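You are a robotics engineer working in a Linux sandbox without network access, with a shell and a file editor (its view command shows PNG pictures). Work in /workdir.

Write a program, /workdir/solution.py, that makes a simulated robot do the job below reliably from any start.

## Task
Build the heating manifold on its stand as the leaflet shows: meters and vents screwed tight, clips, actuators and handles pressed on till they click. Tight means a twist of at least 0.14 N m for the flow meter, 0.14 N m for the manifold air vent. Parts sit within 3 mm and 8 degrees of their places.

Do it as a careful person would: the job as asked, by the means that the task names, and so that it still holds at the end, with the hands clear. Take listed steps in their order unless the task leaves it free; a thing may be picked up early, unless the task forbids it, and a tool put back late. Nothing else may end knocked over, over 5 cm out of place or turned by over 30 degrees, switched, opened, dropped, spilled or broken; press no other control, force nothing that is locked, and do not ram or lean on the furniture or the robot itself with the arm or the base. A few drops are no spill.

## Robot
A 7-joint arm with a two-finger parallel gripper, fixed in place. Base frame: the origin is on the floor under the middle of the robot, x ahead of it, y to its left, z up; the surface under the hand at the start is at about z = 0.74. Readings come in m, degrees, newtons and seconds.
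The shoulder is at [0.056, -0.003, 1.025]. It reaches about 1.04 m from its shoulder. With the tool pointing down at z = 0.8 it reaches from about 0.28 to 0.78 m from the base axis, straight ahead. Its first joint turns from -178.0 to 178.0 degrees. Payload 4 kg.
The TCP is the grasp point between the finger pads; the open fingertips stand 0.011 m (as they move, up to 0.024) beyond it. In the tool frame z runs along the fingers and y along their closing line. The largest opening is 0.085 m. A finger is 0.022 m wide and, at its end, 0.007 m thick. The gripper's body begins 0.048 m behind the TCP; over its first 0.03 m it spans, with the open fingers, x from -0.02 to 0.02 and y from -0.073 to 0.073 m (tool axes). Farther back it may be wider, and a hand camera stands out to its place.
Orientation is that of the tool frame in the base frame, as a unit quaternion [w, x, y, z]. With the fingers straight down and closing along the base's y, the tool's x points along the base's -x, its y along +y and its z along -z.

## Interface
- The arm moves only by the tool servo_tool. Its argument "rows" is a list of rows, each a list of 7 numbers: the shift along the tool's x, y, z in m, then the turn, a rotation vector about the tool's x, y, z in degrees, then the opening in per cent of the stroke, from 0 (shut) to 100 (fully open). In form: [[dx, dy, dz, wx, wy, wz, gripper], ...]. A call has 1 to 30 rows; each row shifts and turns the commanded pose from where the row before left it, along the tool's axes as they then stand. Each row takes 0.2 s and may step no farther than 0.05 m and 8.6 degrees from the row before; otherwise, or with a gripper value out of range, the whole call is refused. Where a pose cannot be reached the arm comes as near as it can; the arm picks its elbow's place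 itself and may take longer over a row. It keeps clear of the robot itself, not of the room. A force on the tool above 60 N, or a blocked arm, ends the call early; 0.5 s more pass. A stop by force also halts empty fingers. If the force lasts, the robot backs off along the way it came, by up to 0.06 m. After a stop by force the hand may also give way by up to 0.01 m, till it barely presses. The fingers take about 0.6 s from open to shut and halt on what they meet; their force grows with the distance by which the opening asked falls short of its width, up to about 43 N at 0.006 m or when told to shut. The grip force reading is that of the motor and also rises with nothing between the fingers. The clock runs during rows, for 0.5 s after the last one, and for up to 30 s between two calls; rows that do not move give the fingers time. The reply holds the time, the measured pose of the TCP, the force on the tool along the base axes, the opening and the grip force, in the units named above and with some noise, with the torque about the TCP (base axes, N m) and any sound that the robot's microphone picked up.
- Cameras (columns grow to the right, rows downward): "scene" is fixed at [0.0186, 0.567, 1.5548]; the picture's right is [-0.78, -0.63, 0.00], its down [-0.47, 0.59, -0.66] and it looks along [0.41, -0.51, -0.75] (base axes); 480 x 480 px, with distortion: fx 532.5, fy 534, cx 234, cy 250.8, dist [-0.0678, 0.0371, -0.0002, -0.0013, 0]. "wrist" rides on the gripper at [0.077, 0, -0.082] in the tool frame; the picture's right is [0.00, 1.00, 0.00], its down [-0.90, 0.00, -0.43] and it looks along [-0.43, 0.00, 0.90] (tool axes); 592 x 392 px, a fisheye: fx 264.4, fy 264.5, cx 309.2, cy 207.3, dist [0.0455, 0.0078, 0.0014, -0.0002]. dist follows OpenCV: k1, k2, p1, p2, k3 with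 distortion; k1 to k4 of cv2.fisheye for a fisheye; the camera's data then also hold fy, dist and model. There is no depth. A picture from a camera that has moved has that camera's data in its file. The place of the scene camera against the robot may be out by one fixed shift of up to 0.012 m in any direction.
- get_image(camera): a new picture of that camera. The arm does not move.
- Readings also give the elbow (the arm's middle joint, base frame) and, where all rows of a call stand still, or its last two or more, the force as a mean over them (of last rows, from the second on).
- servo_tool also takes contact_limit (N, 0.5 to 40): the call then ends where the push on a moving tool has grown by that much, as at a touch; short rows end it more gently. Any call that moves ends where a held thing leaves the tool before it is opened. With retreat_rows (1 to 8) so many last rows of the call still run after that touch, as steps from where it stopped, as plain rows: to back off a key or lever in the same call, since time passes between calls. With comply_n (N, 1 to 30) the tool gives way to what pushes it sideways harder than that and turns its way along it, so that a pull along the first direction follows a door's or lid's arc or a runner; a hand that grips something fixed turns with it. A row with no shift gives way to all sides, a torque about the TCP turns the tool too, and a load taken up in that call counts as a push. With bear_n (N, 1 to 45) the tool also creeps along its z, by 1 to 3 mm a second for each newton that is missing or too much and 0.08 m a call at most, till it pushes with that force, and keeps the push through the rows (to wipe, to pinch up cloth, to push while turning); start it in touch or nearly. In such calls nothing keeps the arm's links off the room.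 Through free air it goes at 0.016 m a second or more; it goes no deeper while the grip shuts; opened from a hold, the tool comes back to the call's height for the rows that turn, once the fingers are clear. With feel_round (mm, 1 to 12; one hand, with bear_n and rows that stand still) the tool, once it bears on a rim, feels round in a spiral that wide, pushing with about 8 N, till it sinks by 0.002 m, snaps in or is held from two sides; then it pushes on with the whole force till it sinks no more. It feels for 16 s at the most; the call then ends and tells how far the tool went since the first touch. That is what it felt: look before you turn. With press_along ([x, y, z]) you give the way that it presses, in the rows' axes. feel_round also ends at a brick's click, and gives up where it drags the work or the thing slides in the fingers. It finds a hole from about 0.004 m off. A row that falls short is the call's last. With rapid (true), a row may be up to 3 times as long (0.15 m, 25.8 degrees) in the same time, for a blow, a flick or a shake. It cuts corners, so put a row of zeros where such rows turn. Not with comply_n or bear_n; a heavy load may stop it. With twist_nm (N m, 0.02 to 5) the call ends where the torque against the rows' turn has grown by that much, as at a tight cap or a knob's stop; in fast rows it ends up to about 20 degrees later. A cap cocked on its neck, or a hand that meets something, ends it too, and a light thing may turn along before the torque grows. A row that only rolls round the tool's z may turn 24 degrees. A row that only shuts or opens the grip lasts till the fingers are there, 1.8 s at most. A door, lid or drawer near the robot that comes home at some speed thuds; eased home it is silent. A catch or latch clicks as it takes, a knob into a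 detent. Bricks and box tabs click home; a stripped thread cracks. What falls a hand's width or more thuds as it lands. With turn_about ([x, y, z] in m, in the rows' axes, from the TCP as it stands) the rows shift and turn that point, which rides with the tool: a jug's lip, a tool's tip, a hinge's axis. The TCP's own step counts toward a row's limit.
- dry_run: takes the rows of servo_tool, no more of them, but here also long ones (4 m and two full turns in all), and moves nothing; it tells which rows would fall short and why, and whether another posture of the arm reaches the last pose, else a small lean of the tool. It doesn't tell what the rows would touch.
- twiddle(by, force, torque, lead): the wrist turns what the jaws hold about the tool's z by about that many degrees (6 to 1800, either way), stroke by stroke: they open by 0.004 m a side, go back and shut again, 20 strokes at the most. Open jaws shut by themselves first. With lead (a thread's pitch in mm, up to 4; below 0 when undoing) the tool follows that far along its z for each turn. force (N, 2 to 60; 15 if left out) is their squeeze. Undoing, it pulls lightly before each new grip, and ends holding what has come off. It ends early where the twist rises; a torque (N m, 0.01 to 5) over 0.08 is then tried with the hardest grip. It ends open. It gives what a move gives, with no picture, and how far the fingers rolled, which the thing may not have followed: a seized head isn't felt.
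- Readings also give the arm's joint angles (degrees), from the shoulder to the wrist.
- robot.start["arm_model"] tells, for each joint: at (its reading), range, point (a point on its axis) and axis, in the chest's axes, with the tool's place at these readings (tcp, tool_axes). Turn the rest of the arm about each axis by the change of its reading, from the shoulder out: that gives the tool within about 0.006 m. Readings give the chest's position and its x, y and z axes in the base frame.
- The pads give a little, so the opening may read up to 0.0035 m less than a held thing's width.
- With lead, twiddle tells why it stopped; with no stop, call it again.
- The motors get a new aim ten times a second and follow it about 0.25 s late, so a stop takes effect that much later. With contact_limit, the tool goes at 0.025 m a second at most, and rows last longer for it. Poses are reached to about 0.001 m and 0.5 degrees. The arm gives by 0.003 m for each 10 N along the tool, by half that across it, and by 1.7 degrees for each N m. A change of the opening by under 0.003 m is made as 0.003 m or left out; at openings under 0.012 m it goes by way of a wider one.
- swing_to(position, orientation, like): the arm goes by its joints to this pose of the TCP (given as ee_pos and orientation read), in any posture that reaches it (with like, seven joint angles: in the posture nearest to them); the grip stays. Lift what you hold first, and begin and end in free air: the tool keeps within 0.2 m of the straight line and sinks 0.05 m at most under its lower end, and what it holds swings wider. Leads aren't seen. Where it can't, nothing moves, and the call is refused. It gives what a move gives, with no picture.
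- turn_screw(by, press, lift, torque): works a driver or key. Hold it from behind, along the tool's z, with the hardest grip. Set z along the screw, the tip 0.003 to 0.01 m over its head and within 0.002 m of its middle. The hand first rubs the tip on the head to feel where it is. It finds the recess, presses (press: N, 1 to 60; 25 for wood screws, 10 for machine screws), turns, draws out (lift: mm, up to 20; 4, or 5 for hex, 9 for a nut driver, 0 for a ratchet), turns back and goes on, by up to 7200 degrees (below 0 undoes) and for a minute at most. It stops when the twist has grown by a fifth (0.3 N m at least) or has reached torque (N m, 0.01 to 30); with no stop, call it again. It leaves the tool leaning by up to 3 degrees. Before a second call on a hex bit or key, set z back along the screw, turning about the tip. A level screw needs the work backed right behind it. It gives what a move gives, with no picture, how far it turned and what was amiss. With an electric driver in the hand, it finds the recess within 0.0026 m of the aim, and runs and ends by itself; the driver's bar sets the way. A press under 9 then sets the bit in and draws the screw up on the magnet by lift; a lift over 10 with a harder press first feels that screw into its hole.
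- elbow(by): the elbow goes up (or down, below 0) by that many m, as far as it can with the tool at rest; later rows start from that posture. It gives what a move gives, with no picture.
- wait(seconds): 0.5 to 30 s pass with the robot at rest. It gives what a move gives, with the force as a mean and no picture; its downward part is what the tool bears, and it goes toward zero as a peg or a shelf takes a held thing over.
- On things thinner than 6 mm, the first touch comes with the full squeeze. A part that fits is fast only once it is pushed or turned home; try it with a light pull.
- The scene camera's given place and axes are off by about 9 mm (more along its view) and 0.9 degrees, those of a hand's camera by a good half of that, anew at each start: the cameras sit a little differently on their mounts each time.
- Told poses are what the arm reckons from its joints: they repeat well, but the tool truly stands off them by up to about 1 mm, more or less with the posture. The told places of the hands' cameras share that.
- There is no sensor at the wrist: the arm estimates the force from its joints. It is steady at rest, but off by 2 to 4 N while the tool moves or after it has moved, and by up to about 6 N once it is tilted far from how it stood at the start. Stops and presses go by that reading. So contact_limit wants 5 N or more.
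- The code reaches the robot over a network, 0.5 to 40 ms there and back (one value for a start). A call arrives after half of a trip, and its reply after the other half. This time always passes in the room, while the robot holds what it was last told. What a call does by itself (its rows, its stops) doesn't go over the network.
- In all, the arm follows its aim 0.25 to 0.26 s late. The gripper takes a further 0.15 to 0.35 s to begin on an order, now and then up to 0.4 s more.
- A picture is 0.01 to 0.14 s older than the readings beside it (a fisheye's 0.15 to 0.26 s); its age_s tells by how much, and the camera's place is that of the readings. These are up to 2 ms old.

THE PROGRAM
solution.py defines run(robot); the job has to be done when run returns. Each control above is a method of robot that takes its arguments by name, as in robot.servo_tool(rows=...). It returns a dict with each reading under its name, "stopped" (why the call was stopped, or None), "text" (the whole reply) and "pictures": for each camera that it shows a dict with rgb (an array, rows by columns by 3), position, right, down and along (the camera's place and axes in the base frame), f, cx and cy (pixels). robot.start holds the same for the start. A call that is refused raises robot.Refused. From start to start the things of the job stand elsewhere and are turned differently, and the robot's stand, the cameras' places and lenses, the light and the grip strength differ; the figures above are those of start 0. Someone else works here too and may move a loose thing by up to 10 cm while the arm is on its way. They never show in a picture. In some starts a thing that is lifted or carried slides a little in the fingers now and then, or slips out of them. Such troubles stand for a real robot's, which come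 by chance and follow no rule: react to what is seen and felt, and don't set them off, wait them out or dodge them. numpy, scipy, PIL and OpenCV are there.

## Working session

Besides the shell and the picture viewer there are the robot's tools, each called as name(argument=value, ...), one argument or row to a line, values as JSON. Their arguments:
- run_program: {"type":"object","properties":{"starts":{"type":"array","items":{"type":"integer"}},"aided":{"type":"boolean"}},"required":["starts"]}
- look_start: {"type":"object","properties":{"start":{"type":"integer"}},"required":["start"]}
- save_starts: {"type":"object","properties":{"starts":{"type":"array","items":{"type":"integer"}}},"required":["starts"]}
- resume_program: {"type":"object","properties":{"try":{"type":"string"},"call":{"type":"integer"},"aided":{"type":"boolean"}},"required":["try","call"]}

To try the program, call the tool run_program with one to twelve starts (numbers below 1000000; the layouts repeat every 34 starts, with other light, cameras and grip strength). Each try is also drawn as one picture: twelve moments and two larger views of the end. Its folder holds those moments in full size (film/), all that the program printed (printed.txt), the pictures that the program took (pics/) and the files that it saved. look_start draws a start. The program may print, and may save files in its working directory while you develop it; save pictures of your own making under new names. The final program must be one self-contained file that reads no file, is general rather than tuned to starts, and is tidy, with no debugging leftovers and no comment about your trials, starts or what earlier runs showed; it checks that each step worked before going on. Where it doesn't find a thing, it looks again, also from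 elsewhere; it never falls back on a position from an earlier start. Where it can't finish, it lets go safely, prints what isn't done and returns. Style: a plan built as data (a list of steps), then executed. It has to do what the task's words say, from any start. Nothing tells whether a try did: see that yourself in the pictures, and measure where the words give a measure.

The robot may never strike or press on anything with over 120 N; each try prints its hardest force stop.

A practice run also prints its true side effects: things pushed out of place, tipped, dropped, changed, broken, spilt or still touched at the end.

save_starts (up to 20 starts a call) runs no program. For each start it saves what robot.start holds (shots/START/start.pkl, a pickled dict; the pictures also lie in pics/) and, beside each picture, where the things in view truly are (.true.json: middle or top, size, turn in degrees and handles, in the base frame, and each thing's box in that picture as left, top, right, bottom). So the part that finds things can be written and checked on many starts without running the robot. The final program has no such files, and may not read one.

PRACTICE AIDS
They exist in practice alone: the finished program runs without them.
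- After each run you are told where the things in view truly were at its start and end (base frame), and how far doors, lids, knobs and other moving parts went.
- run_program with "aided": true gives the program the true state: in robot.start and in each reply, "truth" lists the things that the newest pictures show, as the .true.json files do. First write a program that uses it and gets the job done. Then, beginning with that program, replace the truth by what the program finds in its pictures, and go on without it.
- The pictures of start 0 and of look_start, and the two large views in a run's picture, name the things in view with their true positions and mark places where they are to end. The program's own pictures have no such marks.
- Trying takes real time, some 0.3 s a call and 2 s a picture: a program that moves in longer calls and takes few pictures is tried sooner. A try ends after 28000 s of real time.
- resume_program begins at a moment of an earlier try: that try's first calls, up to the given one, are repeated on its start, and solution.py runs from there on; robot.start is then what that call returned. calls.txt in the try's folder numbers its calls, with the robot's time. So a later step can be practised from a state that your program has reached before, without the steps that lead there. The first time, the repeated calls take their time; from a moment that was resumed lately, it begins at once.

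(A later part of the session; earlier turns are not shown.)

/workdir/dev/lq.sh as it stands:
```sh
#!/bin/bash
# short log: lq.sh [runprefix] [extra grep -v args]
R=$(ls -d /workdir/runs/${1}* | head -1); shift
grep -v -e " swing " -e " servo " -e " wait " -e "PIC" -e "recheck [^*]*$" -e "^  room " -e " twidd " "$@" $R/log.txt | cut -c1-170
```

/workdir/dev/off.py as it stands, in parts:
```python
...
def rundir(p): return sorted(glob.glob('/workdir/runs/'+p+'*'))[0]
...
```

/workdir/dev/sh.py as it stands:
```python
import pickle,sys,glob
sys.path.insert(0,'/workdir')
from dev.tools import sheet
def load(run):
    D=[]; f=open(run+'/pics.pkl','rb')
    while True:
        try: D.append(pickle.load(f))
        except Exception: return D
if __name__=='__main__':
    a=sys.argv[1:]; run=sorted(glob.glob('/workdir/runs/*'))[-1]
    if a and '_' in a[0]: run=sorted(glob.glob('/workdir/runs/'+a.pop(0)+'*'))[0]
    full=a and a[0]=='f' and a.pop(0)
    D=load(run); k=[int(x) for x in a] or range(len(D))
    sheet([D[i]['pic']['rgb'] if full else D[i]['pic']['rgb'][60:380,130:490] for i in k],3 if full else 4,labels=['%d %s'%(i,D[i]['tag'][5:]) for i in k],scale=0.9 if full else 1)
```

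run_program(
  starts=[68,69,70,73,77,83,97,99,101],
  aided=true,
)

```text
start 68: the program ran to its end; ended at 3063 s after 1711 calls; force stops 0; side effects: none; picture: runs/042_start68/film.png
truly, at the start (base frame, m): flow bar middle [0.426, -0.024, 0.782], turned 178.0 degrees; return bar middle [0.405, -0.152, 0.781], turned -25.0 degrees; red lock ring middle [0.3, 0.334, 0.747], turned 1.0 degrees; red lock ring middle [0.74, 0.237, 0.747], turned 74.0 degrees; red lock ring middle [0.57, 0.089, 0.747], turned -113.0 degrees; saddle clip middle [0.646, 0.038, 0.748], turned -9.0 degrees; saddle clip middle [0.42, 0.423, 0.748], turned 11.0 degrees; saddle clip middle [0.384, -0.561, 0.748], turned -99.0 degrees; saddle clip middle [0.619, -0.229, 0.748], turned -56.0 degrees; flow meter middle [0.633, 0.295, 0.751], turned -34.0 degrees; valve actuator middle [0.583, -0.462, 0.76], turned -91.0 degrees; flow meter middle [0.435, 0.19, 0.751], turned 133.0 degrees; valve actuator middle [0.649, -0.051, 0.76], turned 122.0 degrees; flow meter middle [0.551, 0.362, 0.751], turned 102.0 degrees; valve actuator middle [0.317, -0.404, 0.76], turned 136.0 degrees; manifold air vent middle [0.518, 0.16, 0.754], turned 153.0 degrees
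truly, at the end (base frame, m): flow bar middle [0.57, -0.044, 0.857], turned -90.0 degrees; return bar middle [0.48, -0.043, 0.802], turned -90.0 degrees; red lock ring middle [0.57, -0.1, 0.909], turned -57.0 degrees; red lock ring middle [0.57, -0.05, 0.909], turned 38.0 degrees; red lock ring middle [0.57, 0.0, 0.909], turned -123.0 degrees; saddle clip middle [0.48, 0.038, 0.814], turned -90.0 degrees; saddle clip middle [0.57, 0.038, 0.869], turned 90.0 degrees; saddle clip middle [0.57, -0.138, 0.869], turned 91.0 degrees; saddle clip middle [0.48, -0.138, 0.814], turned -90.0 degrees; flow meter middle [0.57, -0.05, 0.91], turned 165.0 degrees; valve actuator middle [0.48, -0.05, 0.851], turned -97.0 degrees; flow meter middle [0.57, 0.0, 0.91], turned 0.0 degrees; valve actuator middle [0.48, 0.0, 0.851], turned -83.0 degrees; flow meter middle [0.57, -0.1, 0.91], turned 166.0 degrees; valve actuator middle [0.48, -0.1, 0.851], turned -75.0 degrees; manifold air vent middle [0.48, -0.178, 0.852], turned -151.0 degrees
Setback: the saddle clip is not where it was
The manifold is built.

start 69: the program ran to its end; ended at 2861 s after 1540 calls; force stops 0; side effects: none; picture: runs/042_start69/film.png
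truly, at the start (base frame, m): flow bar middle [0.335, 0.092, 0.782], turned -90.0 degrees; return bar middle [0.453, -0.157, 0.785], turned 2.0 degrees; red lock ring middle [0.535, 0.307, 0.747], turned 90.0 degrees; red lock ring middle [0.516, 0.048, 0.747], turned 83.0 degrees; red lock ring middle [0.503, 0.179, 0.747], turned 157.0 degrees; saddle clip middle [0.644, -0.05, 0.748], turned 53.0 degrees; saddle clip middle [0.415, 0.11, 0.748], turned -158.0 degrees; saddle clip middle [0.571, -0.338, 0.748], turned -102.0 degrees; saddle clip middle [0.357, -0.479, 0.748], turned 145.0 degrees; flow meter middle [0.384, 0.329, 0.751], turned 106.0 degrees; valve actuator middle [0.495, -0.363, 0.76], turned -40.0 degrees; flow meter middle [0.678, 0.065, 0.751], turned 6.0 degrees; valve actuator middle [0.672, -0.238, 0.76], turned 160.0 degrees; flow meter middle [0.677, -0.152, 0.751], turned -56.0 degrees; valve actuator middle [0.421, -0.265, 0.76], turned 25.0 degrees; manifold air vent middle [0.418, 0.017, 0.754], turned -54.0 degrees
truly, at the end (base frame, m): flow bar middle [0.57, -0.093, 0.857], turned -90.0 degrees; return bar middle [0.48, -0.093, 0.802], turned -90.0 degrees; red lock ring middle [0.569, -0.149, 0.909], turned 38.0 degrees; red lock ring middle [0.57, -0.099, 0.909], turned 63.0 degrees; red lock ring middle [0.57, -0.05, 0.909], turned 129.0 degrees; saddle clip middle [0.57, -0.012, 0.869], turned -90.0 degrees; saddle clip middle [0.48, -0.012, 0.814], turned -90.0 degrees; saddle clip middle [0.48, -0.188, 0.814], turned -90.0 degrees; saddle clip middle [0.57, -0.188, 0.869], turned -90.0 degrees; flow meter middle [0.57, -0.149, 0.91], turned 174.0 degrees; valve actuator middle [0.48, -0.149, 0.851], turned -143.0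 degrees; flow meter middle [0.57, -0.099, 0.91], turned 165.0 degrees; valve actuator middle [0.48, -0.099, 0.851], turned -113.0 degrees; flow meter middle [0.57, -0.049, 0.91], turned 170.0 degrees; valve actuator middle [0.48, -0.049, 0.851], turned -113.0 degrees; manifold air vent middle [0.48, -0.227, 0.852], turned -116.0 degrees
The manifold is built.

start 70: the program ran to its end; ended at 2819 s after 1593 calls; force stops 0; side effects: none; picture: runs/042_start70/film.png
truly, at the start (base frame, m): flow bar middle [0.335, 0.192, 0.782], turned -90.0 degrees; return bar middle [0.424, -0.009, 0.784], turned -5.0 degrees; red lock ring middle [0.673, 0.179, 0.747], turned -50.0 degrees; red lock ring middle [0.633, 0.038, 0.747], turned 86.0 degrees; red lock ring middle [0.514, 0.159, 0.747], turned -31.0 degrees; saddle clip middle [0.51, 0.261, 0.748], turned -48.0 degrees; saddle clip middle [0.531, 0.41, 0.748], turned 130.0 degrees; saddle clip middle [0.373, -0.477, 0.748], turned -159.0 degrees; saddle clip middle [0.568, -0.219, 0.748], turned -78.0 degrees; flow meter middle [0.42, 0.377, 0.751], turned 57.0 degrees; valve actuator middle [0.272, -0.3, 0.76], turned -167.0 degrees; flow meter middle [0.421, 0.165, 0.751], turned -111.0 degrees; valve actuator middle [0.681, -0.206, 0.76], turned -5.0 degrees; flow meter middle [0.417, 0.26, 0.751], turned 167.0 degrees; valve actuator middle [0.421, -0.159, 0.76], turned 114.0 degrees; manifold air vent middle [0.659, 0.271, 0.754], turned 49.0 degrees
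truly, at the end (base frame, m): flow bar middle [0.57, 0.006, 0.857], turned -90.0 degrees; return bar middle [0.48, 0.006, 0.802], turned -90.0 degrees; red lock ring middle [0.57, 0.0, 0.909], turned -64.0 degrees; red lock ring middle [0.571, 0.049, 0.909], turned 52.0 degrees; red lock ring middle [0.57, -0.05, 0.909], turned -62.0 degrees; saddle clip middle [0.48, 0.088, 0.814], turned 90.0 degrees; saddle clip middle [0.57, 0.088, 0.869], turned 90.0 degrees; saddle clip middle [0.57, -0.088, 0.869], turned -90.0 degrees; saddle clip middle [0.48, -0.088, 0.814], turned 90.0 degrees; flow meter middle [0.57, -0.05, 0.91], turned -174.0 degrees; valve actuator middle [0.48, -0.05, 0.851], turned -20.0 degrees; flow meter middle [0.57, 0.05, 0.91], turned 179.0 degrees; valve actuator middle [0.48, 0.0, 0.851], turned -68.0 degrees; flow meter middle [0.57, 0.0, 0.91], turned 165.0 degrees; valve actuator middle [0.48, 0.05, 0.851], turned -52.0 degrees; manifold air vent middle [0.481, -0.128, 0.852], turned -115.0 degrees
The manifold is built.

start 73: the program ran to its end; ended at 2994 s after 1627 calls; force stops 0; side effects: none; picture: runs/042_start73/film.png
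truly, at the start (base frame, m): flow bar middle [0.285, 0.392, 0.782], turned -90.0 degrees; return bar middle [0.488, 0.034, 0.776], turned 171.0 degrees; red lock ring middle [0.489, 0.596, 0.747], turned -118.0 degrees; red lock ring middle [0.548, 0.737, 0.747], turned -45.0 degrees; red lock ring middle [0.358, 0.298, 0.747], turned -16.0 degrees; saddle clip middle [0.339, 0.43, 0.748], turned -179.0 degrees; saddle clip middle [0.215, 0.325, 0.748], turned 13.0 degrees; saddle clip middle [0.418, -0.16, 0.748], turned 77.0 degrees; saddle clip middle [0.422, -0.279, 0.748], turned -8.0 degrees; flow meter middle [0.635, 0.441, 0.751], turned 19.0 degrees; valve actuator middle [0.499, -0.269, 0.76], turned 163.0 degrees; flow meter middle [0.508, 0.444, 0.751], turned -166.0 degrees; valve actuator middle [0.735, -0.082, 0.76], turned 180.0 degrees; flow meter middle [0.393, 0.408, 0.751], turned -1.0 degrees; valve actuator middle [0.36, -0.063, 0.76], turned 107.0 degrees; manifold air vent middle [0.691, 0.545, 0.754], turned 63.0 degrees
truly, at the end (base frame, m): flow bar middle [0.519, 0.207, 0.857], turned -90.0 degrees; return bar middle [0.43, 0.207, 0.802], turned -90.0 degrees; red lock ring middle [0.519, 0.2, 0.909], turned -143.0 degrees; red lock ring middle [0.519, 0.15, 0.909], turned 173.0 degrees; red lock ring middle [0.519, 0.251, 0.909], turned -116.0 degrees; saddle clip middle [0.43, 0.288, 0.814], turned 90.0 degrees; saddle clip middle [0.52, 0.288, 0.869], turned 90.0 degrees; saddle clip middle [0.43, 0.112, 0.814], turned 89.0 degrees; saddle clip middle [0.52, 0.112, 0.869], turned 90.0 degrees; flow meter middle [0.519, 0.15, 0.91], turned -165.0 degrees; valve actuator middle [0.43, 0.151, 0.851], turned 120.0 degrees;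 flow meter middle [0.519, 0.25, 0.91], turned 34.0 degrees; valve actuator middle [0.43, 0.201, 0.851], turned -30.0 degrees; flow meter middle [0.519, 0.2, 0.91], turned -149.0 degrees; valve actuator middle [0.43, 0.251, 0.851], turned 105.0 degrees; manifold air vent middle [0.519, 0.072, 0.907], turned -71.0 degrees
The manifold is built.

start 77: the program ran to its end; ended at 2602 s after 1325 calls; force stops 0; side effects: none; picture: runs/042_start77/film.png
truly, at the start (base frame, m): flow bar middle [0.335, 0.242, 0.782], turned -90.0 degrees; return bar middle [0.425, 0.003, 0.782], turned -162.0 degrees; red lock ring middle [0.281, 0.208, 0.747], turned -82.0 degrees; red lock ring middle [0.665, 0.265, 0.747], turned 167.0 degrees; red lock ring middle [0.267, 0.282, 0.747], turned 133.0 degrees; saddle clip middle [0.407, 0.481, 0.748], turned 8.0 degrees; saddle clip middle [0.411, 0.166, 0.748], turned -95.0 degrees; saddle clip middle [0.629, 0.066, 0.748], turned -179.0 degrees; saddle clip middle [0.604, -0.293, 0.748], turned 137.0 degrees; flow meter middle [0.522, 0.279, 0.751], turned -146.0 degrees; valve actuator middle [0.599, -0.194, 0.76], turned -24.0 degrees; flow meter middle [0.669, 0.152, 0.751], turned 54.0 degrees; valve actuator middle [0.343, -0.304, 0.76], turned -126.0 degrees; flow meter middle [0.68, 0.053, 0.751], turned 12.0 degrees; valve actuator middle [0.448, -0.149, 0.76], turned 84.0 degrees; manifold air vent middle [0.428, 0.245, 0.754], turned -138.0 degrees
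truly, at the end (base frame, m): flow bar middle [0.57, 0.056, 0.857], turned -90.0 degrees; return bar middle [0.479, 0.057, 0.802], turned -90.0 degrees; red lock ring middle [0.569, 0.049, 0.909], turned -168.0 degrees; red lock ring middle [0.571, 0.1, 0.909], turned 156.0 degrees; red lock ring middle [0.57, -0.001, 0.909], turned 67.0 degrees; saddle clip middle [0.57, 0.138, 0.869], turned -90.0 degrees; saddle clip middle [0.48, 0.138, 0.814], turned -90.0 degrees; saddle clip middle [0.48, -0.038, 0.814], turned -90.0 degrees; saddle clip middle [0.57, -0.038, 0.869], turned -90.0 degrees; flow meter middle [0.57, 0.0, 0.91], turned -173.0 degrees; valve actuator middle [0.599, -0.194, 0.76], turned -24.0 degrees; flow meter middle [0.57, 0.1, 0.91], turned 15.0 degrees; valve actuator middle [0.343, -0.304, 0.76], turned -126.0 degrees; flow meter middle [0.57, 0.05, 0.91], turned -159.0 degrees; valve actuator middle [0.448, -0.149, 0.76], turned 84.0 degrees; manifold air vent middle [0.479, -0.078, 0.852], turned -86.0 degrees
Setback: the held thing left the tool; the commanded pose is now the measured one
Setback: stopped in row 5: the held thing left the tool; the commanded pose is now the measured one
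Setback: no air vent can be brought to its place
Setback: no air vent can be brought to its place
Setback: no air vent can be brought to its place
Setback: no air vent can be brought to its place
Setback: no air vent can be brought to its place
Setback: no air vent can be brought to its place
Setback: no air vent can be brought to its place
Setback: no air vent can be brought to its place
Setback: no air vent can be brought to its place
Setback: no air vent can be brought to its place
Setback: no air vent can be brought to its place
Not done: air vent, actuator, actuator, actuator

start 83: the program ran to its end; ended at 3634 s after 2028 calls; force stops 0; side effects: none; picture: runs/042_start83/film.png
truly, at the start (base frame, m): flow bar middle [0.285, 0.492, 0.782], turned -90.0 degrees; return bar middle [0.529, -0.004, 0.776], turned -8.0 degrees; red lock ring middle [0.649, 0.423, 0.747], turned 75.0 degrees; red lock ring middle [0.603, 0.664, 0.747], turned -103.0 degrees; red lock ring middle [0.341, 0.599, 0.747], turned -59.0 degrees; saddle clip middle [0.644, 0.271, 0.748], turned 80.0 degrees; saddle clip middle [0.241, 0.619, 0.748], turned -2.0 degrees; saddle clip middle [0.466, -0.099, 0.748], turned 47.0 degrees; saddle clip middle [0.54, -0.139, 0.748], turned 164.0 degrees; flow meter middle [0.507, 0.783, 0.751], turned 149.0 degrees; valve actuator middle [0.523, 0.084, 0.76], turned 2.0 degrees; flow meter middle [0.331, 0.706, 0.751], turned 179.0 degrees; valve actuator middle [0.594, 0.35, 0.76], turned 170.0 degrees; flow meter middle [0.576, 0.471, 0.751], turned -159.0 degrees; valve actuator middle [0.444, -0.202, 0.76], turned 81.0 degrees; manifold air vent middle [0.463, 0.528, 0.754], turned 158.0 degrees
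truly, at the end (base frame, m): flow bar middle [0.519, 0.306, 0.857], turned -90.0 degrees; return bar middle [0.43, 0.307, 0.802], turned -90.0 degrees; red lock ring middle [0.52, 0.35, 0.909], turned 112.0 degrees; red lock ring middle [0.52, 0.249, 0.909], turned 127.0 degrees; red lock ring middle [0.519, 0.3, 0.909], turned -52.0 degrees; saddle clip middle [0.43, 0.388, 0.814], turned -90.0 degrees; saddle clip middle [0.52, 0.388, 0.869], turned -90.0 degrees; saddle clip middle [0.43, 0.212, 0.814], turned -90.0 degrees; saddle clip middle [0.52, 0.212, 0.869], turned 90.0 degrees; flow meter middle [0.519, 0.249, 0.91], turned 136.0 degrees; valve actuator middle [0.43, 0.301, 0.851], turned -30.0 degrees; flow meter middle [0.519, 0.349, 0.91], turned -143.0 degrees; valve actuator middle [0.43, 0.351, 0.851], turned -37.0 degrees; flow meter middle [0.519, 0.299, 0.91], turned -150.0 degrees; valve actuator middle [0.43, 0.251, 0.851], turned 120.0 degrees; manifold air vent middle [0.519, 0.171, 0.907], turned -61.0 degrees
Setback: stopped in row 4: the held thing left the tool; the commanded pose is now the measured one
Setback: the held thing left the tool; the commanded pose is now the measured one
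Setback: stopped in row 5: the held thing left the tool; the commanded pose is now the measured one
Setback: stopped in row 4: the held thing left the tool; the commanded pose is now the measured one
Setback: stopped in row 5: the held thing left the tool; the commanded pose is now the measured one
The manifold is built.

start 97: the program ran to its end; ended at 2841 s after 1551 calls; force stops 0; side effects: none; picture: runs/042_start97/film.png
truly, at the start (base frame, m): flow bar middle [0.137, 0.408, 0.782], turned -45.0 degrees; return bar middle [0.406, 0.139, 0.782], turned -45.0 degrees; red lock ring middle [0.24, 0.405, 0.747], turned 65.0 degrees; red lock ring middle [0.171, 0.594, 0.747], turned 19.0 degrees; red lock ring middle [0.305, 0.5, 0.747], turned -124.0 degrees; saddle clip middle [0.394, 0.582, 0.748], turned -127.0 degrees; saddle clip middle [0.455, 0.492, 0.758], turned 42.0 degrees; saddle clip middle [0.707, 0.278, 0.748], turned -172.0 degrees; saddle clip middle [0.67, 0.357, 0.748], turned -140.0 degrees; flow meter middle [0.187, 0.51, 0.751], turned 162.0 degrees; valve actuator middle [0.485, 0.272, 0.76], turned 26.0 degrees; flow meter middle [-0.07, 0.587, 0.751], turned 103.0 degrees; valve actuator middle [0.548, 0.199, 0.76], turned -9.0 degrees; flow meter middle [-0.013, 0.544, 0.751], turned 25.0 degrees; valve actuator middle [0.576, 0.286, 0.76], turned -34.0 degrees; manifold air vent middle [0.027, 0.674, 0.754], turned 9.0 degrees
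truly, at the end (base frame, m): flow bar middle [0.433, 0.443, 0.857], turned -45.0 degrees; return bar middle [0.37, 0.38, 0.802], turned -45.0 degrees; red lock ring middle [0.402, 0.474, 0.909], turned 40.0 degrees; red lock ring middle [0.438, 0.439, 0.909], turned -64.0 degrees; red lock ring middle [0.473, 0.403, 0.909], turned -97.0 degrees; saddle clip middle [0.501, 0.376, 0.869], turned 135.0 degrees; saddle clip middle [0.376, 0.501, 0.869], turned 135.0 degrees; saddle clip middle [0.437, 0.313, 0.814], turned -45.0 degrees; saddle clip middle [0.313, 0.437, 0.814], turned -45.0 degrees; flow meter middle [0.403, 0.474, 0.91], turned 122.0 degrees; valve actuator middle [0.41, 0.34, 0.851], turned -58.0 degrees; flow meter middle [0.474, 0.403, 0.91], turned -134.0 degrees; valve actuator middle [0.374, 0.375, 0.851], turned -45.0 degrees; flow meter middle [0.438, 0.438, 0.91], turned 158.0 degrees; valve actuator middle [0.339, 0.41, 0.851], turned -30.0 degrees; manifold air vent middle [0.529, 0.348, 0.907], turned -55.0 degrees
The manifold is built.

start 99: the program ran to its end; ended at 4065 s after 2202 calls; force stops 0; side effects: none; picture: runs/042_start99/film.png
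truly, at the start (base frame, m): flow bar middle [0.208, 0.408, 0.782], turned -45.0 degrees; return bar middle [0.476, 0.139, 0.782], turned -45.0 degrees; red lock ring middle [0.506, 0.751, 0.747], turned 42.0 degrees; red lock ring middle [0.397, 0.751, 0.747], turned -27.0 degrees; red lock ring middle [0.434, 0.713, 0.747], turned 49.0 degrees; saddle clip middle [0.395, 0.323, 0.748], turned 164.0 degrees; saddle clip middle [0.523, 0.54, 0.748], turned -163.0 degrees; saddle clip middle [0.692, 0.179, 0.748], turned 150.0 degrees; saddle clip middle [0.624, 0.234, 0.748], turned 179.0 degrees; flow meter middle [0.302, 0.643, 0.751], turned -141.0 degrees; valve actuator middle [0.58, 0.47, 0.76], turned 165.0 degrees; flow meter middle [0.139, 0.692, 0.751], turned 42.0 degrees; valve actuator middle [0.711, -0.035, 0.76], turned 0.0 degrees; flow meter middle [0.267, 0.484, 0.751], turned 8.0 degrees; valve actuator middle [0.651, 0.345, 0.76], turned -9.0 degrees; manifold air vent middle [0.157, 0.539, 0.754], turned -92.0 degrees
truly, at the end (base frame, m): flow bar middle [0.504, 0.443, 0.857], turned -45.0 degrees; return bar middle [0.44, 0.379, 0.802], turned -45.0 degrees; red lock ring middle [0.509, 0.439, 0.909], turned 59.0 degrees; red lock ring middle [0.544, 0.404, 0.909], turned 51.0 degrees; red lock ring middle [0.473, 0.473, 0.909], turned 157.0 degrees; saddle clip middle [0.383, 0.437, 0.814], turned -44.0 degrees; saddle clip middle [0.447, 0.501, 0.869], turned -45.0 degrees; saddle clip middle [0.571, 0.376, 0.869], turned -45.0 degrees; saddle clip middle [0.508, 0.313, 0.814], turned -45.0 degrees; flow meter middle [0.473, 0.474, 0.91], turned 61.0 degrees; valve actuator middle [0.41, 0.41, 0.851], turned -53.0 degrees; flow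 meter middle [0.544, 0.403, 0.91], turned 157.0 degrees; valve actuator middle [0.445, 0.375, 0.851], turned -4.0 degrees; flow meter middle [0.508, 0.439, 0.91], turned 159.0 degrees; valve actuator middle [0.48, 0.34, 0.851], turned -95.0 degrees; manifold air vent middle [0.599, 0.348, 0.907], turned -65.0 degrees
Setback: stopped in row 4: the held thing left the tool; the commanded pose is now the measured one
Setback: the actuator is not where it was
Setback: the actuator is not where it was
Setback: the actuator is not where it was
Setback: no actuator is found
Setback: no actuator is found
Setback: the actuator is not where it was
Setback: the actuator is not where it was
Setback: the actuator is not where it was
The manifold is built.

start 101: the program ran to its end; ended at 5415 s after 2908 calls; force stops 4, the hardest at 74 N; side effects: none; picture: runs/042_start101/film.png
truly, at the start (base frame, m): flow bar middle [0.208, 0.337, 0.782], turned -45.0 degrees; return bar middle [0.476, 0.068, 0.782], turned -45.0 degrees; red lock ring middle [0.376, 0.689, 0.747], turned -136.0 degrees; red lock ring middle [0.192, 0.437, 0.747], turned 142.0 degrees; red lock ring middle [0.038, 0.559, 0.747], turned -86.0 degrees; saddle clip middle [0.173, 0.669, 0.748], turned 26.0 degrees; saddle clip middle [0.533, 0.474, 0.748], turned -55.0 degrees; saddle clip middle [0.88, 0.111, 0.748], turned -133.0 degrees; saddle clip middle [0.777, 0.172, 0.748], turned 123.0 degrees; flow meter middle [0.416, 0.573, 0.751], turned 28.0 degrees; valve actuator middle [0.733, 0.081, 0.76], turned 72.0 degrees; flow meter middle [0.254, 0.467, 0.751], turned -12.0 degrees; valve actuator middle [0.556, 0.127, 0.76], turned -77.0 degrees; flow meter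 middle [0.6, 0.364, 0.751], turned -172.0 degrees; valve actuator middle [0.625, 0.202, 0.76], turned 165.0 degrees; manifold air vent middle [0.268, 0.704, 0.754], turned 159.0 degrees
truly, at the end (base frame, m): 
Setback: the hand does not get to its place
Setback: the hand does not get to its place
Setback: the lock ring does not go on
Setback: the hand does not get to its place
Setback: the lock ring does not go on
Setback: the force on the tool passed its limit at 73 N (the readings are from after the stop); the commanded pose is now the measured one
Setback: the lock ring does not go on
Setback: the hand does not get to its place
Setback: the lock ring does not go on
Setback: the hand does not get to its place
Setback: the lock ring does not go on
Setback: the hand does not get to its place
Setback: the lock ring does not go on
Setback: the hand does not get to its place
Setback: the lock ring does not go on
Setback: the hand does not get to its place
Setback: the lock ring does not go on
Setback: the hand does not get to its place
Setback: the lock ring does not go on
Setback: no saddle clip can be brought to its place
Setback: no saddle clip can be brought to its place
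Setback: no saddle clip can be brought to its place
Setback: no saddle clip can be brought to its place
Setback: no saddle clip can be brought to its place
Setback: no saddle clip can be brought to its place
Setback: no saddle clip can be brought to its place
Setback: no saddle clip can be brought to its place
Setback: no saddle clip can be brought to its place
Setback: no saddle clip can be brought to its place
Setback: no saddle clip can be brought to its place
Not done: saddle clip, lock ring, lock ring, lock ring, air vent, air vent, actuator, actuator, actuator
```

```bash
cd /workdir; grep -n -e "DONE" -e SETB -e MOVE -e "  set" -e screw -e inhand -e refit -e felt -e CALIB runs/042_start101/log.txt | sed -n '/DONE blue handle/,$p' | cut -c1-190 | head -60
```

```text
782:DONE blue handle 6 resume 712 wall 1039 cpu 94
793:MOVE red handle False cost 8.4 lean 44 45 w 50 [649.  49. 748.] 89 [618.  25. 740.]
814:  inhand red handle 199 0.72
823:  set red handle True [0.6 0.7 0.8] [ 1.4 -1.4 -0.4] heard: snap
838:MOVE red handle True cost 0.8 lean 0 0 w 50 [618.  25. 750.] 0 [415. 461. 885.]
860:  inhand red handle 280 0.55
861:  refit flow bar 0.49 [-0.  -0.1  0. ] -0.01
866:  set red handle True [0.1 0.2 1.5] [ 0.5 -0.6 -0.1] 
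886:DONE red handle 7 resume 804 wall 1129 cpu 98
896:MOVE flow meter False cost 1.8 lean 1 1 w 14 [416. 573. 751.] 96 [662. 137. 755.]
915:  inhand flow meter 322 0.43
919:  set flow meter True [0.3 0.2 0.2] [0.  0.5 0.4] heard: snap
933:MOVE flow meter True cost 2.7 lean 41 55 w 14 [646. 110. 751.] 96 [473. 403. 878.]
949:  inhand flow meter 315 0.39
950:  refit flow bar 0.49 [-0.2 -0.3  0. ] -0.25
959:  set flow meter True [ 0.4 -0.   5.3] [ 0.4 -2.   0.2] 
967:880 PIC 136 view<reach_round<screw
972:884 twidd order<screw<mount 1412.2 [473.7 403.1 930.8] F [-0.1, 1.1, -0.6] w 0.0212 0.1 by=1080 fingers rolled: 830.0 strokes: 6
973:885 twidd order<screw<mount 1449.1 [473.5 403.3 930.7] F [0.6, -0.3, -0.5] w 0.0216 0.0 by=1080 fingers rolled: 245.0 strokes: 4 stopped: the twist at the wrist rose to the torque asked 
974:  screw flow meter 0 the twist at the wrist rose to the torque asked for -4.3 
976:887 servo order<hold<screw 1450.9 [473.5 403.3 930.7] F [0.5, -0.2, -0.5] w 0.0216 0.1
979:DONE flow meter 8 resume 889 wall 1271 cpu 103
992:MOVE flow meter True cost 3.7 lean 41 55 w 14 [254. 467. 751.] 96 [509. 368. 878.]
1015:  inhand flow meter 311 0.61
1016:  refit flow bar 0.6 [-0.3  0.7  0. ] 0.19
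1025:  set flow meter True [ 0.  -0.5  4.4] [ 0.3 -2.5  0.2] 
1033:937 PIC 143 view<reach_round<screw
1043:946 twidd order<screw<mount 1603.8 [508.7 368.  931.5] F [0.3, 0.9, -0.5] w 0.0212 0.1 by=1080 fingers rolled: 830.0 strokes: 6
1044:947 twidd order<screw<mount 1640.4 [508.4 368.1 931. ] F [0.1, 0.4, -0.4] w 0.0212 0.0 by=1080 fingers rolled: 244.0 strokes: 4 stopped: the twist at the wrist rose to the torque asked 
1045:  screw flow meter 0 the twist at the wrist rose to the torque asked for -3.0 
1047:949 servo order<hold<screw 1642.2 [508.4 368.2 931. ] F [0.2, 0.4, -0.5] w 0.0212 0.0
1050:DONE flow meter 9 resume 951 wall 1397 cpu 105
1059:MOVE flow meter True cost 3.0 lean 41 55 w 14 [647. -60. 751.] 96 [544. 333. 878.]
1077:  inhand flow meter 292 0.37
1078:  refit flow bar 0.34 [-0.2 -0.4  0. ] -0.31
1082:  set flow meter True [0.  0.4 5.3] [-0.4 -1.6 -0.6] 
1090:991 PIC 150 view<reach_round<screw
1095:995 twidd order<screw<mount 1767.6 [543.8 331.9 930.5] F [-0.4, 1.1, -0.3] w 0.0216 0.1 by=1080 fingers rolled: 830.0 strokes: 6
1096:996 twidd order<screw<mount 1804.0 [544.4 331.4 930. ] F [0.0, 0.1, -0.4] w 0.0212 0.0 by=1080 fingers rolled: 219.0 strokes: 4 stopped: the twist at the wrist rose to the torque asked 
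1097:  screw flow meter 0 the twist at the wrist rose to the torque asked for -5.3 
1099:998 servo order<hold<screw 1805.8 [544.4 331.4 930. ] F [0.2, 0.0, -0.4] w 0.0212 0.1
1102:DONE flow meter 10 resume 1000 wall 1514 cpu 107
1114:MOVE lock ring True cost 2.1 lean 0 0 w 25 [192. 437. 747.] 0 [473. 403. 902.]
1131:  inhand lock ring 99 0.51
1132:  refit flow bar 0.37 [ 1.1 -0.1 -0. ] -0.26
1136:  set lock ring True [-0.1 -0.1 29.1] [-0.1  0.7 -0.7] 
1142:  inhand lock ring 99 0.24 SLID 0.37 [-0.6  0.  -0.5] 0.6
1143:  refit flow bar 0.34 [ 1.1 -0.4 -0. ] -0.25
1147:  set lock ring True [ 0.  -0.3 29.7] [-0.6 -0.5 -0.2] 
1150:  felt 21.9
1156:  inhand lock ring 99 0.4 SLID 0.48 [-0.1 -0.   0.3] 1.5
1157:  refit flow bar 0.06 [-1.7  0.5 -0. ] -0.08
1159:SETBACK the hand does not get to its place 
1163:  inhand lock ring 99 0.45
1167:  inhand lock ring 99 0.55
1171:  set lock ring True [0.5 0.5 0.5] [-0.7 -0.3  0.3] 
1180:SETBACK the hand does not get to its place 
1193:MOVE lock ring True cost 1.9 lean 0 0 w 25 [251. 450. 747.] 0 [473. 403. 902.]
1215:  inhand lock ring 119 0.62
1216:  refit flow bar 0.05 [0.3 0.9 0. ] 0.08
```

View /workdir/runs/042_start101/film.png

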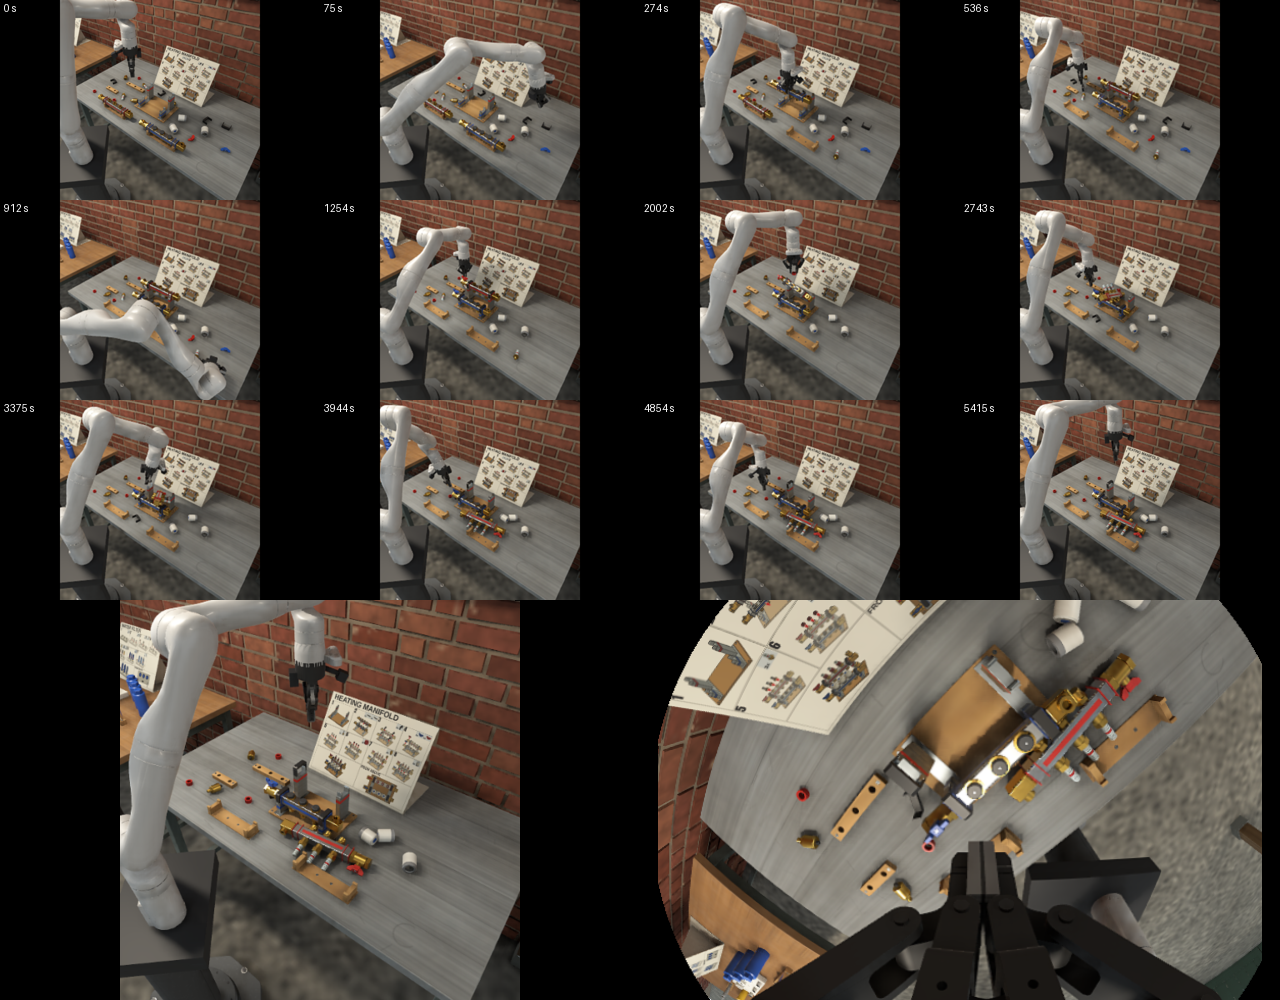

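```bash
cd /workdir; sed -n '1124,1182p' runs/042_start101/log.txt | cut -c1-200; grep -h -e "set lock ring" -e "felt" runs/04[02]*/log.txt runs/039*/log.txt | awk '{print $1,$2,$3,$4,$5,$6,$7,$8}' | grep -v start101 | wc -l; grep -e felt runs/04[02]*/log.txt runs/03[89]*/log.txt | cut -c1-80
```

```text
1020 PIC 155 view<pick<mount
1021 servo order<move<pick 1840.8 [196.9 439.4 780.8] F [-0.7, 0.2, -0.7] w 0.0244 18.4
1022 servo order<move<rise 1842.2 [196.8 439.3 820.9] F [0.3, 0.5, -0.5] w 0.0244 18.7
1023 servo order<move<travel 1843.3 [197.  439.6 861. ] F [0.6, 0.8, 0.0] w 0.0244 18.4
1024 swing swing<travel<carry 1849.0 [ 473.4  409.9 1025.2] F [0.5, 0.9, -0.5] q [44, 40, -1, 53, 1, 87, 45] w 0.0244 18.4
1025 servo order<move<travel 1850.3 [473.5 410.3 985.5] F [0.2, 1.0, -1.1] w 0.0244 18.5
1027 PIC 156 view<look_at_load<carry
  inhand lock ring 99 0.51
  refit flow bar 0.37 [ 1.1 -0.1 -0. ] -0.26
1028 servo order<move<settle 1852.5 [474.7 410.  975.4] F [-0.3, 1.1, -0.1] w 0.0244 18.9
1029 servo order<move<lower 1854.6 [474.4 409.6 956.6] F [-0.4, 0.5, -0.1] w 0.0232 36.4 stopped in row 8: TOUCH
1030 servo order<hold<lower_to 1855.7 [474.4 409.6 956.6] F [-0.1, 0.7, -0.7] w 0.0232 37.9
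  set lock ring True [-0.1 -0.1 29.1] [-0.1  0.7 -0.7] 
1031 servo order<move<rise 1857.0 [474.5 409.5 985.6] F [0.1, -0.3, -1.5] w 0.0232 38.5
1032 servo order<move<travel 1858.1 [ 474.7  409.7 1025.7] F [0.0, 0.6, -0.5] w 0.0232 38.3
1033 swing swing<travel<carry 1858.8 [ 473.6  409.7 1025.5] F [0.1, 0.4, -0.2] q [44, 40, -2, 53, 1, 88, 45] w 0.0232 37.9
1034 servo order<move<travel 1860.2 [473.3 409.9 985.5] F [0.3, -0.2, -1.5] w 0.0232 37.7
1036 PIC 157 view<look_at_load<carry
  inhand lock ring 99 0.24 SLID 0.37 [-0.6  0.  -0.5] 0.6
  refit flow bar 0.34 [ 1.1 -0.4 -0. ] -0.25
1037 servo order<move<settle 1862.4 [474.4 409.8 975.4] F [-0.2, 0.2, -0.9] w 0.0232 38.1
1038 servo order<move<lower 1864.8 [474.6 409.7 956.7] F [-0.4, -0.5, 0.0] w 0.0232 37.9 stopped in row 9: TOUCH
1039 servo order<hold<lower_to 1865.9 [474.6 409.8 956.8] F [-0.6, -0.5, -0.2] w 0.0232 38.5
  set lock ring True [ 0.  -0.3 29.7] [-0.6 -0.5 -0.2] 
1040 servo order<hold<feel_in 1880.0 [475.5 412.2 949. ] F [0.0, 0.3, -0.4] w 0.0232 37.6 bear_n=8 feel_round=3 the tool went since the first touch: [0.0008, 0.0024, -0.0078] heard: pop, pop stopped i
1041 servo order<hold<feel_in 1880.9 [475.6 412.3 949. ] F [-0.1, 0.2, -0.6] w 0.0232 37.8
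  felt 21.9
1042 servo order<move<rise 1882.4 [475.3 412.8 985.7] F [-0.3, 0.8, -8.0] w 0.0232 37.9
1043 servo order<move<travel 1883.5 [ 475.2  412.4 1025.1] F [1.1, -0.2, -8.0] w 0.0232 38.5
1044 swing swing<travel<carry 1884.3 [ 473.3  410.7 1024.9] F [1.1, 0.0, -7.8] q [44, 40, -2, 52, 1, 88, 45] w 0.0232 37.9
1045 servo order<move<travel 1885.6 [468.8 416.9 991.1] F [-6.1, 7.9, 1.3] w 0.0232 37.5
1047 PIC 158 view<look_at_load<carry
  inhand lock ring 99 0.4 SLID 0.48 [-0.1 -0.   0.3] 1.5
  refit flow bar 0.06 [-1.7  0.5 -0. ] -0.08
1048 servo order<move<settle 1887.8 [465.  421.4 982.5] F [-13.8, 17.7, 9.8] w 0.0232 38.1
SETBACK the hand does not get to its place 
1049 servo order<move<rise 1889.6 [ 477.8  405.5 1020.2] F [-1.2, 0.5, -0.7] w 0.0232 37.5
1050 servo order<move<rise 1890.9 [ 464.7  421.4 1032.1] F [-0.7, -0.6, -0.1] w 0.0232 38.0
1052 PIC 159 view<look_at_load<lay_down
  inhand lock ring 99 0.45
1053 swing swing<travel<carry 1894.5 [246.7 455.9 880.4] F [0.3, -0.2, -0.8] q [68, 35, -1, 90, 3, 56, 50] w 0.0232 38.5
1054 servo order<move<travel 1896.0 [246.7 455.7 800.1] F [-1.5, 0.6, -0.4] w 0.0232 37.8
1056 PIC 160 view<look_at_load<carry
  inhand lock ring 99 0.55
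1057 servo order<move<settle 1898.2 [246.7 455.7 785.1] F [-0.4, 0.7, -0.1] w 0.0232 38.3
1058 servo order<move<lower 1900.6 [247.4 456.3 766. ] F [-0.8, -0.4, 0.6] w 0.0232 38.4 stopped in row 9: TOUCH
1059 servo order<hold<lower_to 1901.7 [247.3 456.4 766. ] F [-0.7, -0.3, 0.3] w 0.0232 38.1
  set lock ring True [0.5 0.5 0.5] [-0.7 -0.3  0.3] 
1060 servo order<hold<jaws 1903.0 [247.3 456.4 766. ] F [-0.7, -0.2, 0.2] w 0.0332 0.1
1061 servo order<hold<let_go 1903.9 [247.3 456.4 766. ] F [-0.7, -0.2, 0.1] w 0.0332 0.1
1062 servo order<move<rise 1905.8 [246.9 456.1 825.8] F [0.7, 0.5, -1.2] w 0.0332 0.0
1063 servo order<hold<jaws 1907.2 [246.9 456.1 825.8] F [0.6, 0.4, -1.1] w 0.0 31.7
1064 servo order<move<travel 1908.9 [246.7 456.4 906.4] F [0.6, 0.7, -0.7] w 0.0 31.5
1065 swing swing<travel<bear_down 1911.4 [382.9 367.9 921.1] F [-0.4, 0.5, -0.5] q [49, 31, 0, 89, 0, 60, 87] w 0.0 30.7
1066 servo order<move<travel 1912.8 [383.8 367.9 904.9] F [-11.9, -12.1, 40.8] w 0.0 31.3
1067 servo order<move<settle 1913.8 [381.  365.6 904.8] F [-12.4, -10.6, 7.4] w 0.0072 0.1 stopped in row 3: the force on the tool passed its limit at 74 N (the readings are from after the stop); the 
SETBACK the hand does not get to its place 
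1068 servo order<move<rise 1915.7 [385.  369.  953.7] F [0.5, 0.1, -0.7] w 0.0 0.0
1069 swing swing<travel<look_at 1917.4 [287.4 428.5 915.7] F [-0.4, 0.3, 0.6] q [61, 31, -1, 90, 1, 59, 87] w 0.0 0.1
161
runs/040_start57/log.txt:  felt -1.3
runs/040_start57/log.txt:  felt -0.5
runs/040_start58/log.txt:  felt 1.5
runs/040_start62/log.txt:  felt 6.2
runs/042_start101/log.txt:  felt 21.9
runs/038_start4/log.txt:  felt 1.4
runs/039_start37/log.txt:  felt 3.5
runs/039_start45/log.txt:  felt -1.0
runs/039_start46/log.txt:  felt 0.6
runs/039_start51/log.txt:  felt 0.0
runs/039_start52/log.txt:  felt 0.7
```

```bash
cd /workdir; ./py dev/sh.py 042_start101 154 155 156 157 158 159; ./py - <<'EOF'
from dev.off import *
D=load(rundir('042_start101'))
for i in (153,154,155,156,157,158):
    print(i,D[i]['p'],[(t['name'][-8:],np.round(np.array(t['centre'])*1000,1).tolist(),t['tilt']) for t in D[i]['truth'] if ('ring' in t['name'] and np.linalg.norm(np.array(t['centre'])-D[i]['p'])<0.08) or ('meter' in t['name'] or 'flow bar' in t['name']) and i>155])
EOF
grep -h -B1 -e "set lock ring" runs/04[02]*/log.txt runs/03[89]*/log.txt | grep -v -e "^--" | paste - - | awk '{ if ($0 ~ /9[0-9][0-9]\.[0-9 ]*\] F/) print }' | sed 's/.*F \(\[.*\]\) w \([0-9.]*\) \([0-9.]*\).*set lock ring \(.*\)/\2 \3 \4/' | sort | awk '{print $1,$2}' | uniq -c | head -40 | paste - - - - -
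```

```text
153 [0.17 0.45 0.84] []
154 [0.2  0.44 0.82] [('ock ring', [192.0, 437.0, 747.0], 0)]
155 [0.2  0.44 0.77] [('ock ring', [192.0, 438.0, 747.0], 0)]
156 [0.47 0.41 0.99] [('flow bar', [505.0, 372.0, 857.0], 0), ('ock ring', [473.0, 404.0, 967.0], 0), ('ow meter', [474.0, 403.0, 910.0], 0), ('ow meter', [509.0, 367.0, 910.0], 0), ('ow meter', [545.0, 332.0, 910.0], 0)]
157 [0.47 0.41 0.99] [('flow bar', [505.0, 372.0, 857.0], 0), ('ock ring', [473.0, 404.0, 967.0], 12), ('ow meter', [474.0, 403.0, 910.0], 0), ('ow meter', [509.0, 367.0, 910.0], 0), ('ow meter', [545.0, 332.0, 910.0], 0)]
158 [0.47 0.42 0.99] [('flow bar', [491.0, 382.0, 888.0], 5), ('ock ring', [469.0, 411.0, 972.0], 3), ('ow meter', [467.0, 413.0, 944.0], 5), ('ow meter', [498.0, 374.0, 940.0], 5), ('ow meter', [529.0, 335.0, 936.0], 5)]
      1 0.023 47.4	      1 0.0231 16.6	      1 0.0231 16.7	      1 0.0231 17.2	      1 0.0231 17.5
      1 0.0231 19.4	      1 0.0231 37.5	      1 0.0231 39.3	      1 0.0231 41.4	      1 0.0231 44.0
      1 0.0231 44.2	      1 0.0231 44.3	      1 0.0231 44.4	      2 0.0231 44.5	      1 0.0231 46.6
      2 0.0232 15.9	      1 0.0232 16.6	      1 0.0232 17.3	      1 0.0232 17.4	      1 0.0232 17.6
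      1 0.0232 18.1	      1 0.0232 37.0	      1 0.0232 37.1	      1 0.0232 37.9	      1 0.0232 38.5
      1 0.0232 40.6	      1 0.0232 40.8	      1 0.0232 42.2	      2 0.0232 42.4	      1 0.0232 44.1
      1 0.0232 45.1	      1 0.0232 45.3	      1 0.0232 46.5	      1 0.0235 16.7	      1 0.0235 16.8
      1 0.0239 17.0	      1 0.0239 17.5	      1 0.0239 18.5	      2 0.024 16.7	      1 0.024 17.9
```

View /workdir/tmp/m.png

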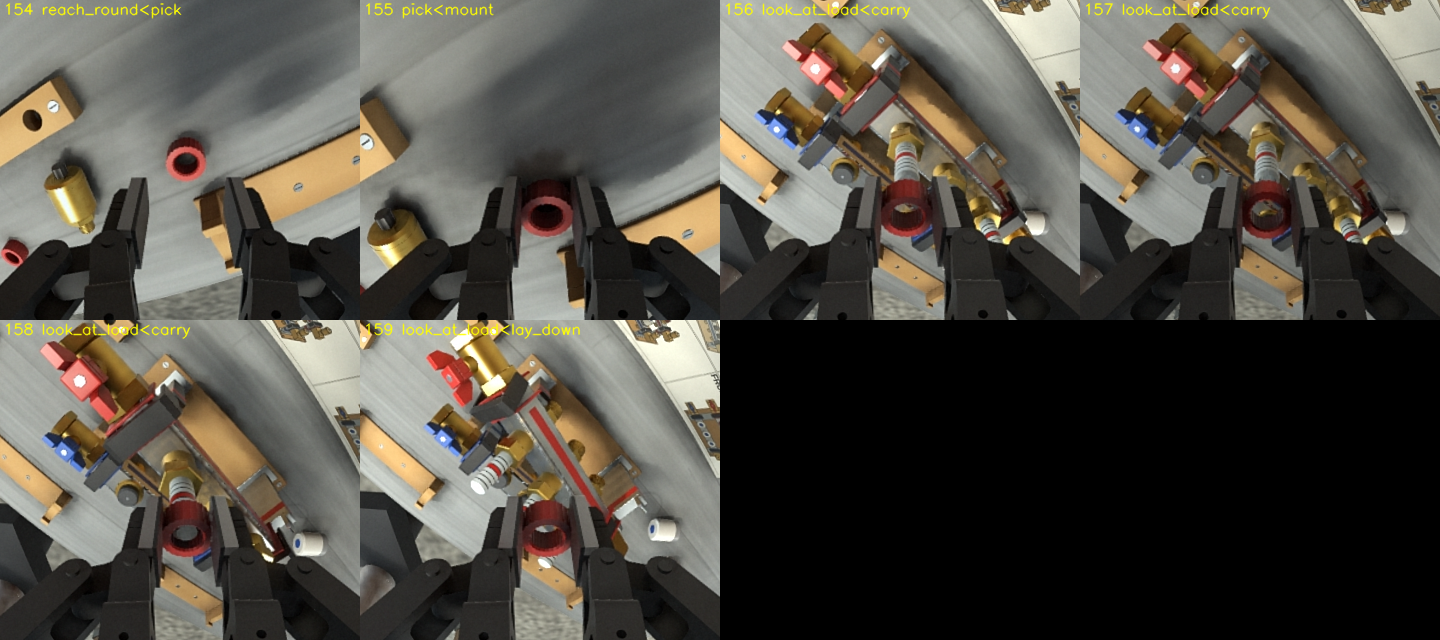

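```bash
cd /workdir; dev/lq.sh 042_start77 | sed -n '/DONE lock ring 13/,$p' | head -50 | cut -c1-150; grep -n -e PIC -e SETB runs/042_start77/log.txt | grep -A12 -m2 SETB | cut -c1-80 | tail -16;  grep -h "set lock ring" runs/04[02]*/log.txt runs/03[89]*/log.txt | sed 's/\[ */[/g' | awk '{z=$7; sub(/\]/,"",z); if (z+0>4) print}' | cut -c1-60 | sort -k7 | paste - - -
```

```text
DONE lock ring 13 resume 1153 wall 1766 cpu 131
  recheck air vent * 1.15 2.08 [-0.9  0.1  0. ]
MOVE air vent True cost 2.2 lean 34 55 w 28 [428. 245. 754.] 89 [479. -77. 823.]
  hover air vent 1.41 1.03 [-1.2 -1.3  0. ] 0.2
  inhand air vent 281 0.53
  refit return bar 0.41 [-0.1 -0.4 -0. ] -0.02
  set air vent True [-0.1  0.3  2.7] [-1.3  1.2  0.5] 
  hover air vent 0.97 0.97 [-0.8  0.5  0. ] 0.0
  screw air vent 0 the twist at the wrist rose to the torque asked for -3.0 
DONE air vent 14 resume 1206 wall 1896 cpu 133
  recheck air vent * 0.88 2.1 [ 0.3 -1.2  0. ]
MOVE air vent True cost 2.7 lean 42 50 w 28 [740. 309. 754.] 89 [570. -77. 878.]
  hover air vent 1.12 1.03 [ 0.2 -0.1  0. ] 0.4
SETBACK stopped in row 5: the held thing left the tool; the commanded pose is now the measured one 
  FIND air vent 1 [(0.81, 840, 281, 754), (0.03, 468, 457, 773)]
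  searched air vent [[-230.0, 316.0, 14.0, 90]]
  recheck air vent * 1.03 2.12 [-0.6  0.3  0. ]
MOVE air vent False NONE
SETBACK no air vent can be brought to its place 
  recheck air vent * 1.0 2.12 [0.  0.1 0. ]
MOVE air vent False NONE
SETBACK no air vent can be brought to its place 
  recheck air vent * 1.04 2.12 [ 0.1 -0.2 -0. ]
MOVE air vent False NONE
SETBACK no air vent can be brought to its place 
  recheck air vent * 1.02 2.12 [ 0.1  0.  -0. ]
MOVE air vent False NONE
SETBACK no air vent can be brought to its place 
  recheck air vent * 1.01 2.12 [0.  0.2 0. ]
MOVE air vent False NONE
SETBACK no air vent can be brought to its place 
  recheck air vent * 0.98 2.12 [-0.  -0.1  0. ]
MOVE air vent False NONE
SETBACK no air vent can be brought to its place 
  recheck air vent * 0.99 2.12 [-0.1 -0.2  0. ]
MOVE air vent False NONE
SETBACK no air vent can be brought to its place 
  recheck air vent * 1.01 2.12 [ 0.   0.1 -0. ]
MOVE air vent False NONE
SETBACK no air vent can be brought to its place 
  recheck air vent * 0.98 2.12 [-0.   0.1  0. ]
MOVE air vent False NONE
SETBACK no air vent can be brought to its place 
  recheck air vent * 0.97 2.11 [ 0.1  0.1 -0. ]
MOVE air vent False NONE
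SETBACK no air vent can be brought to its place 
  recheck air vent * 0.96 2.11 [0.1 0.1 0. ]
MOVE air vent False NONE
SETBACK no air vent can be brought to its place 
371:346 PIC 71 view<pick<shift_thing
377:353 PIC 72 view<look_at_load<carry
--
1333:SETBACK stopped in row 5: the held thing left the tool; the commanded pose 
1339:1242 PIC 195 view<look_at<look_round
1341:1245 PIC 196 view<look_at<look_round
1346:1248 PIC 197 view<look_at<look_round
1349:1252 PIC 198 view<look_at<look_round
1352:SETBACK no air vent can be brought to its place 
1354:1255 PIC 199 view<look_at<look_round
1357:1259 PIC 200 view<look_at<look_round
1360:SETBACK no air vent can be brought to its place 
1362:1262 PIC 201 view<look_at<look_round
1365:1266 PIC 202 view<look_at<look_round
1368:SETBACK no air vent can be brought to its place 
1370:1269 PIC 203 view<look_at<look_round
  set lock ring True [-0.  -0.  36.9] [0.3 -2.6 -2.3] 	  set lock ring True [-0.2  0.  37.2] [-0.7 -2.8  1.5] 	  set lock ring True [-0.1 -0.1 29.1] [-0.1  0.7 -0.7] 
  set lock ring True [0.  -0.3 29.7] [-0.6 -0.5 -0.2] 	  set lock ring True [-0.  -0.1 35.9] [-0.1 -2.7 -0.5] 	  set lock ring True [0.6  0.1 36. ] [1.6 -1.9 -2.3] 
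  set lock ring True [0.  -0.1 36.5] [-1.2  0.7 -1.5] 	  set lock ring True [0.8 -0.6 36.6] [0.5  0.9 -0.7] 	  set lock ring True [0.3 -0.1 36.6] [0.9 -2.3  0.3] 
  set lock ring True [0.1 -0.4 36.8] [0.6  1.5 -1.3] 	  set lock ring True [0.4  0.3 36.9] [2.8 -1.   1.8] 	  set lock ring True [0.3  0.2 37.3] [-1.2  1.1  2. ] 
  set lock ring True [0.3 -0.1 37.4] [-0.3  1.3  0.8] 	  set lock ring True [0.3 -0.2 37.4] [0.2 -0.1  2.3] 	  set lock ring True [-0.3  0.1 37.7] [0.7 -0.8  0.9] 
  set lock ring True [0.6 -0.4 37.8] [0.1  2.7 -0.1] 		
```

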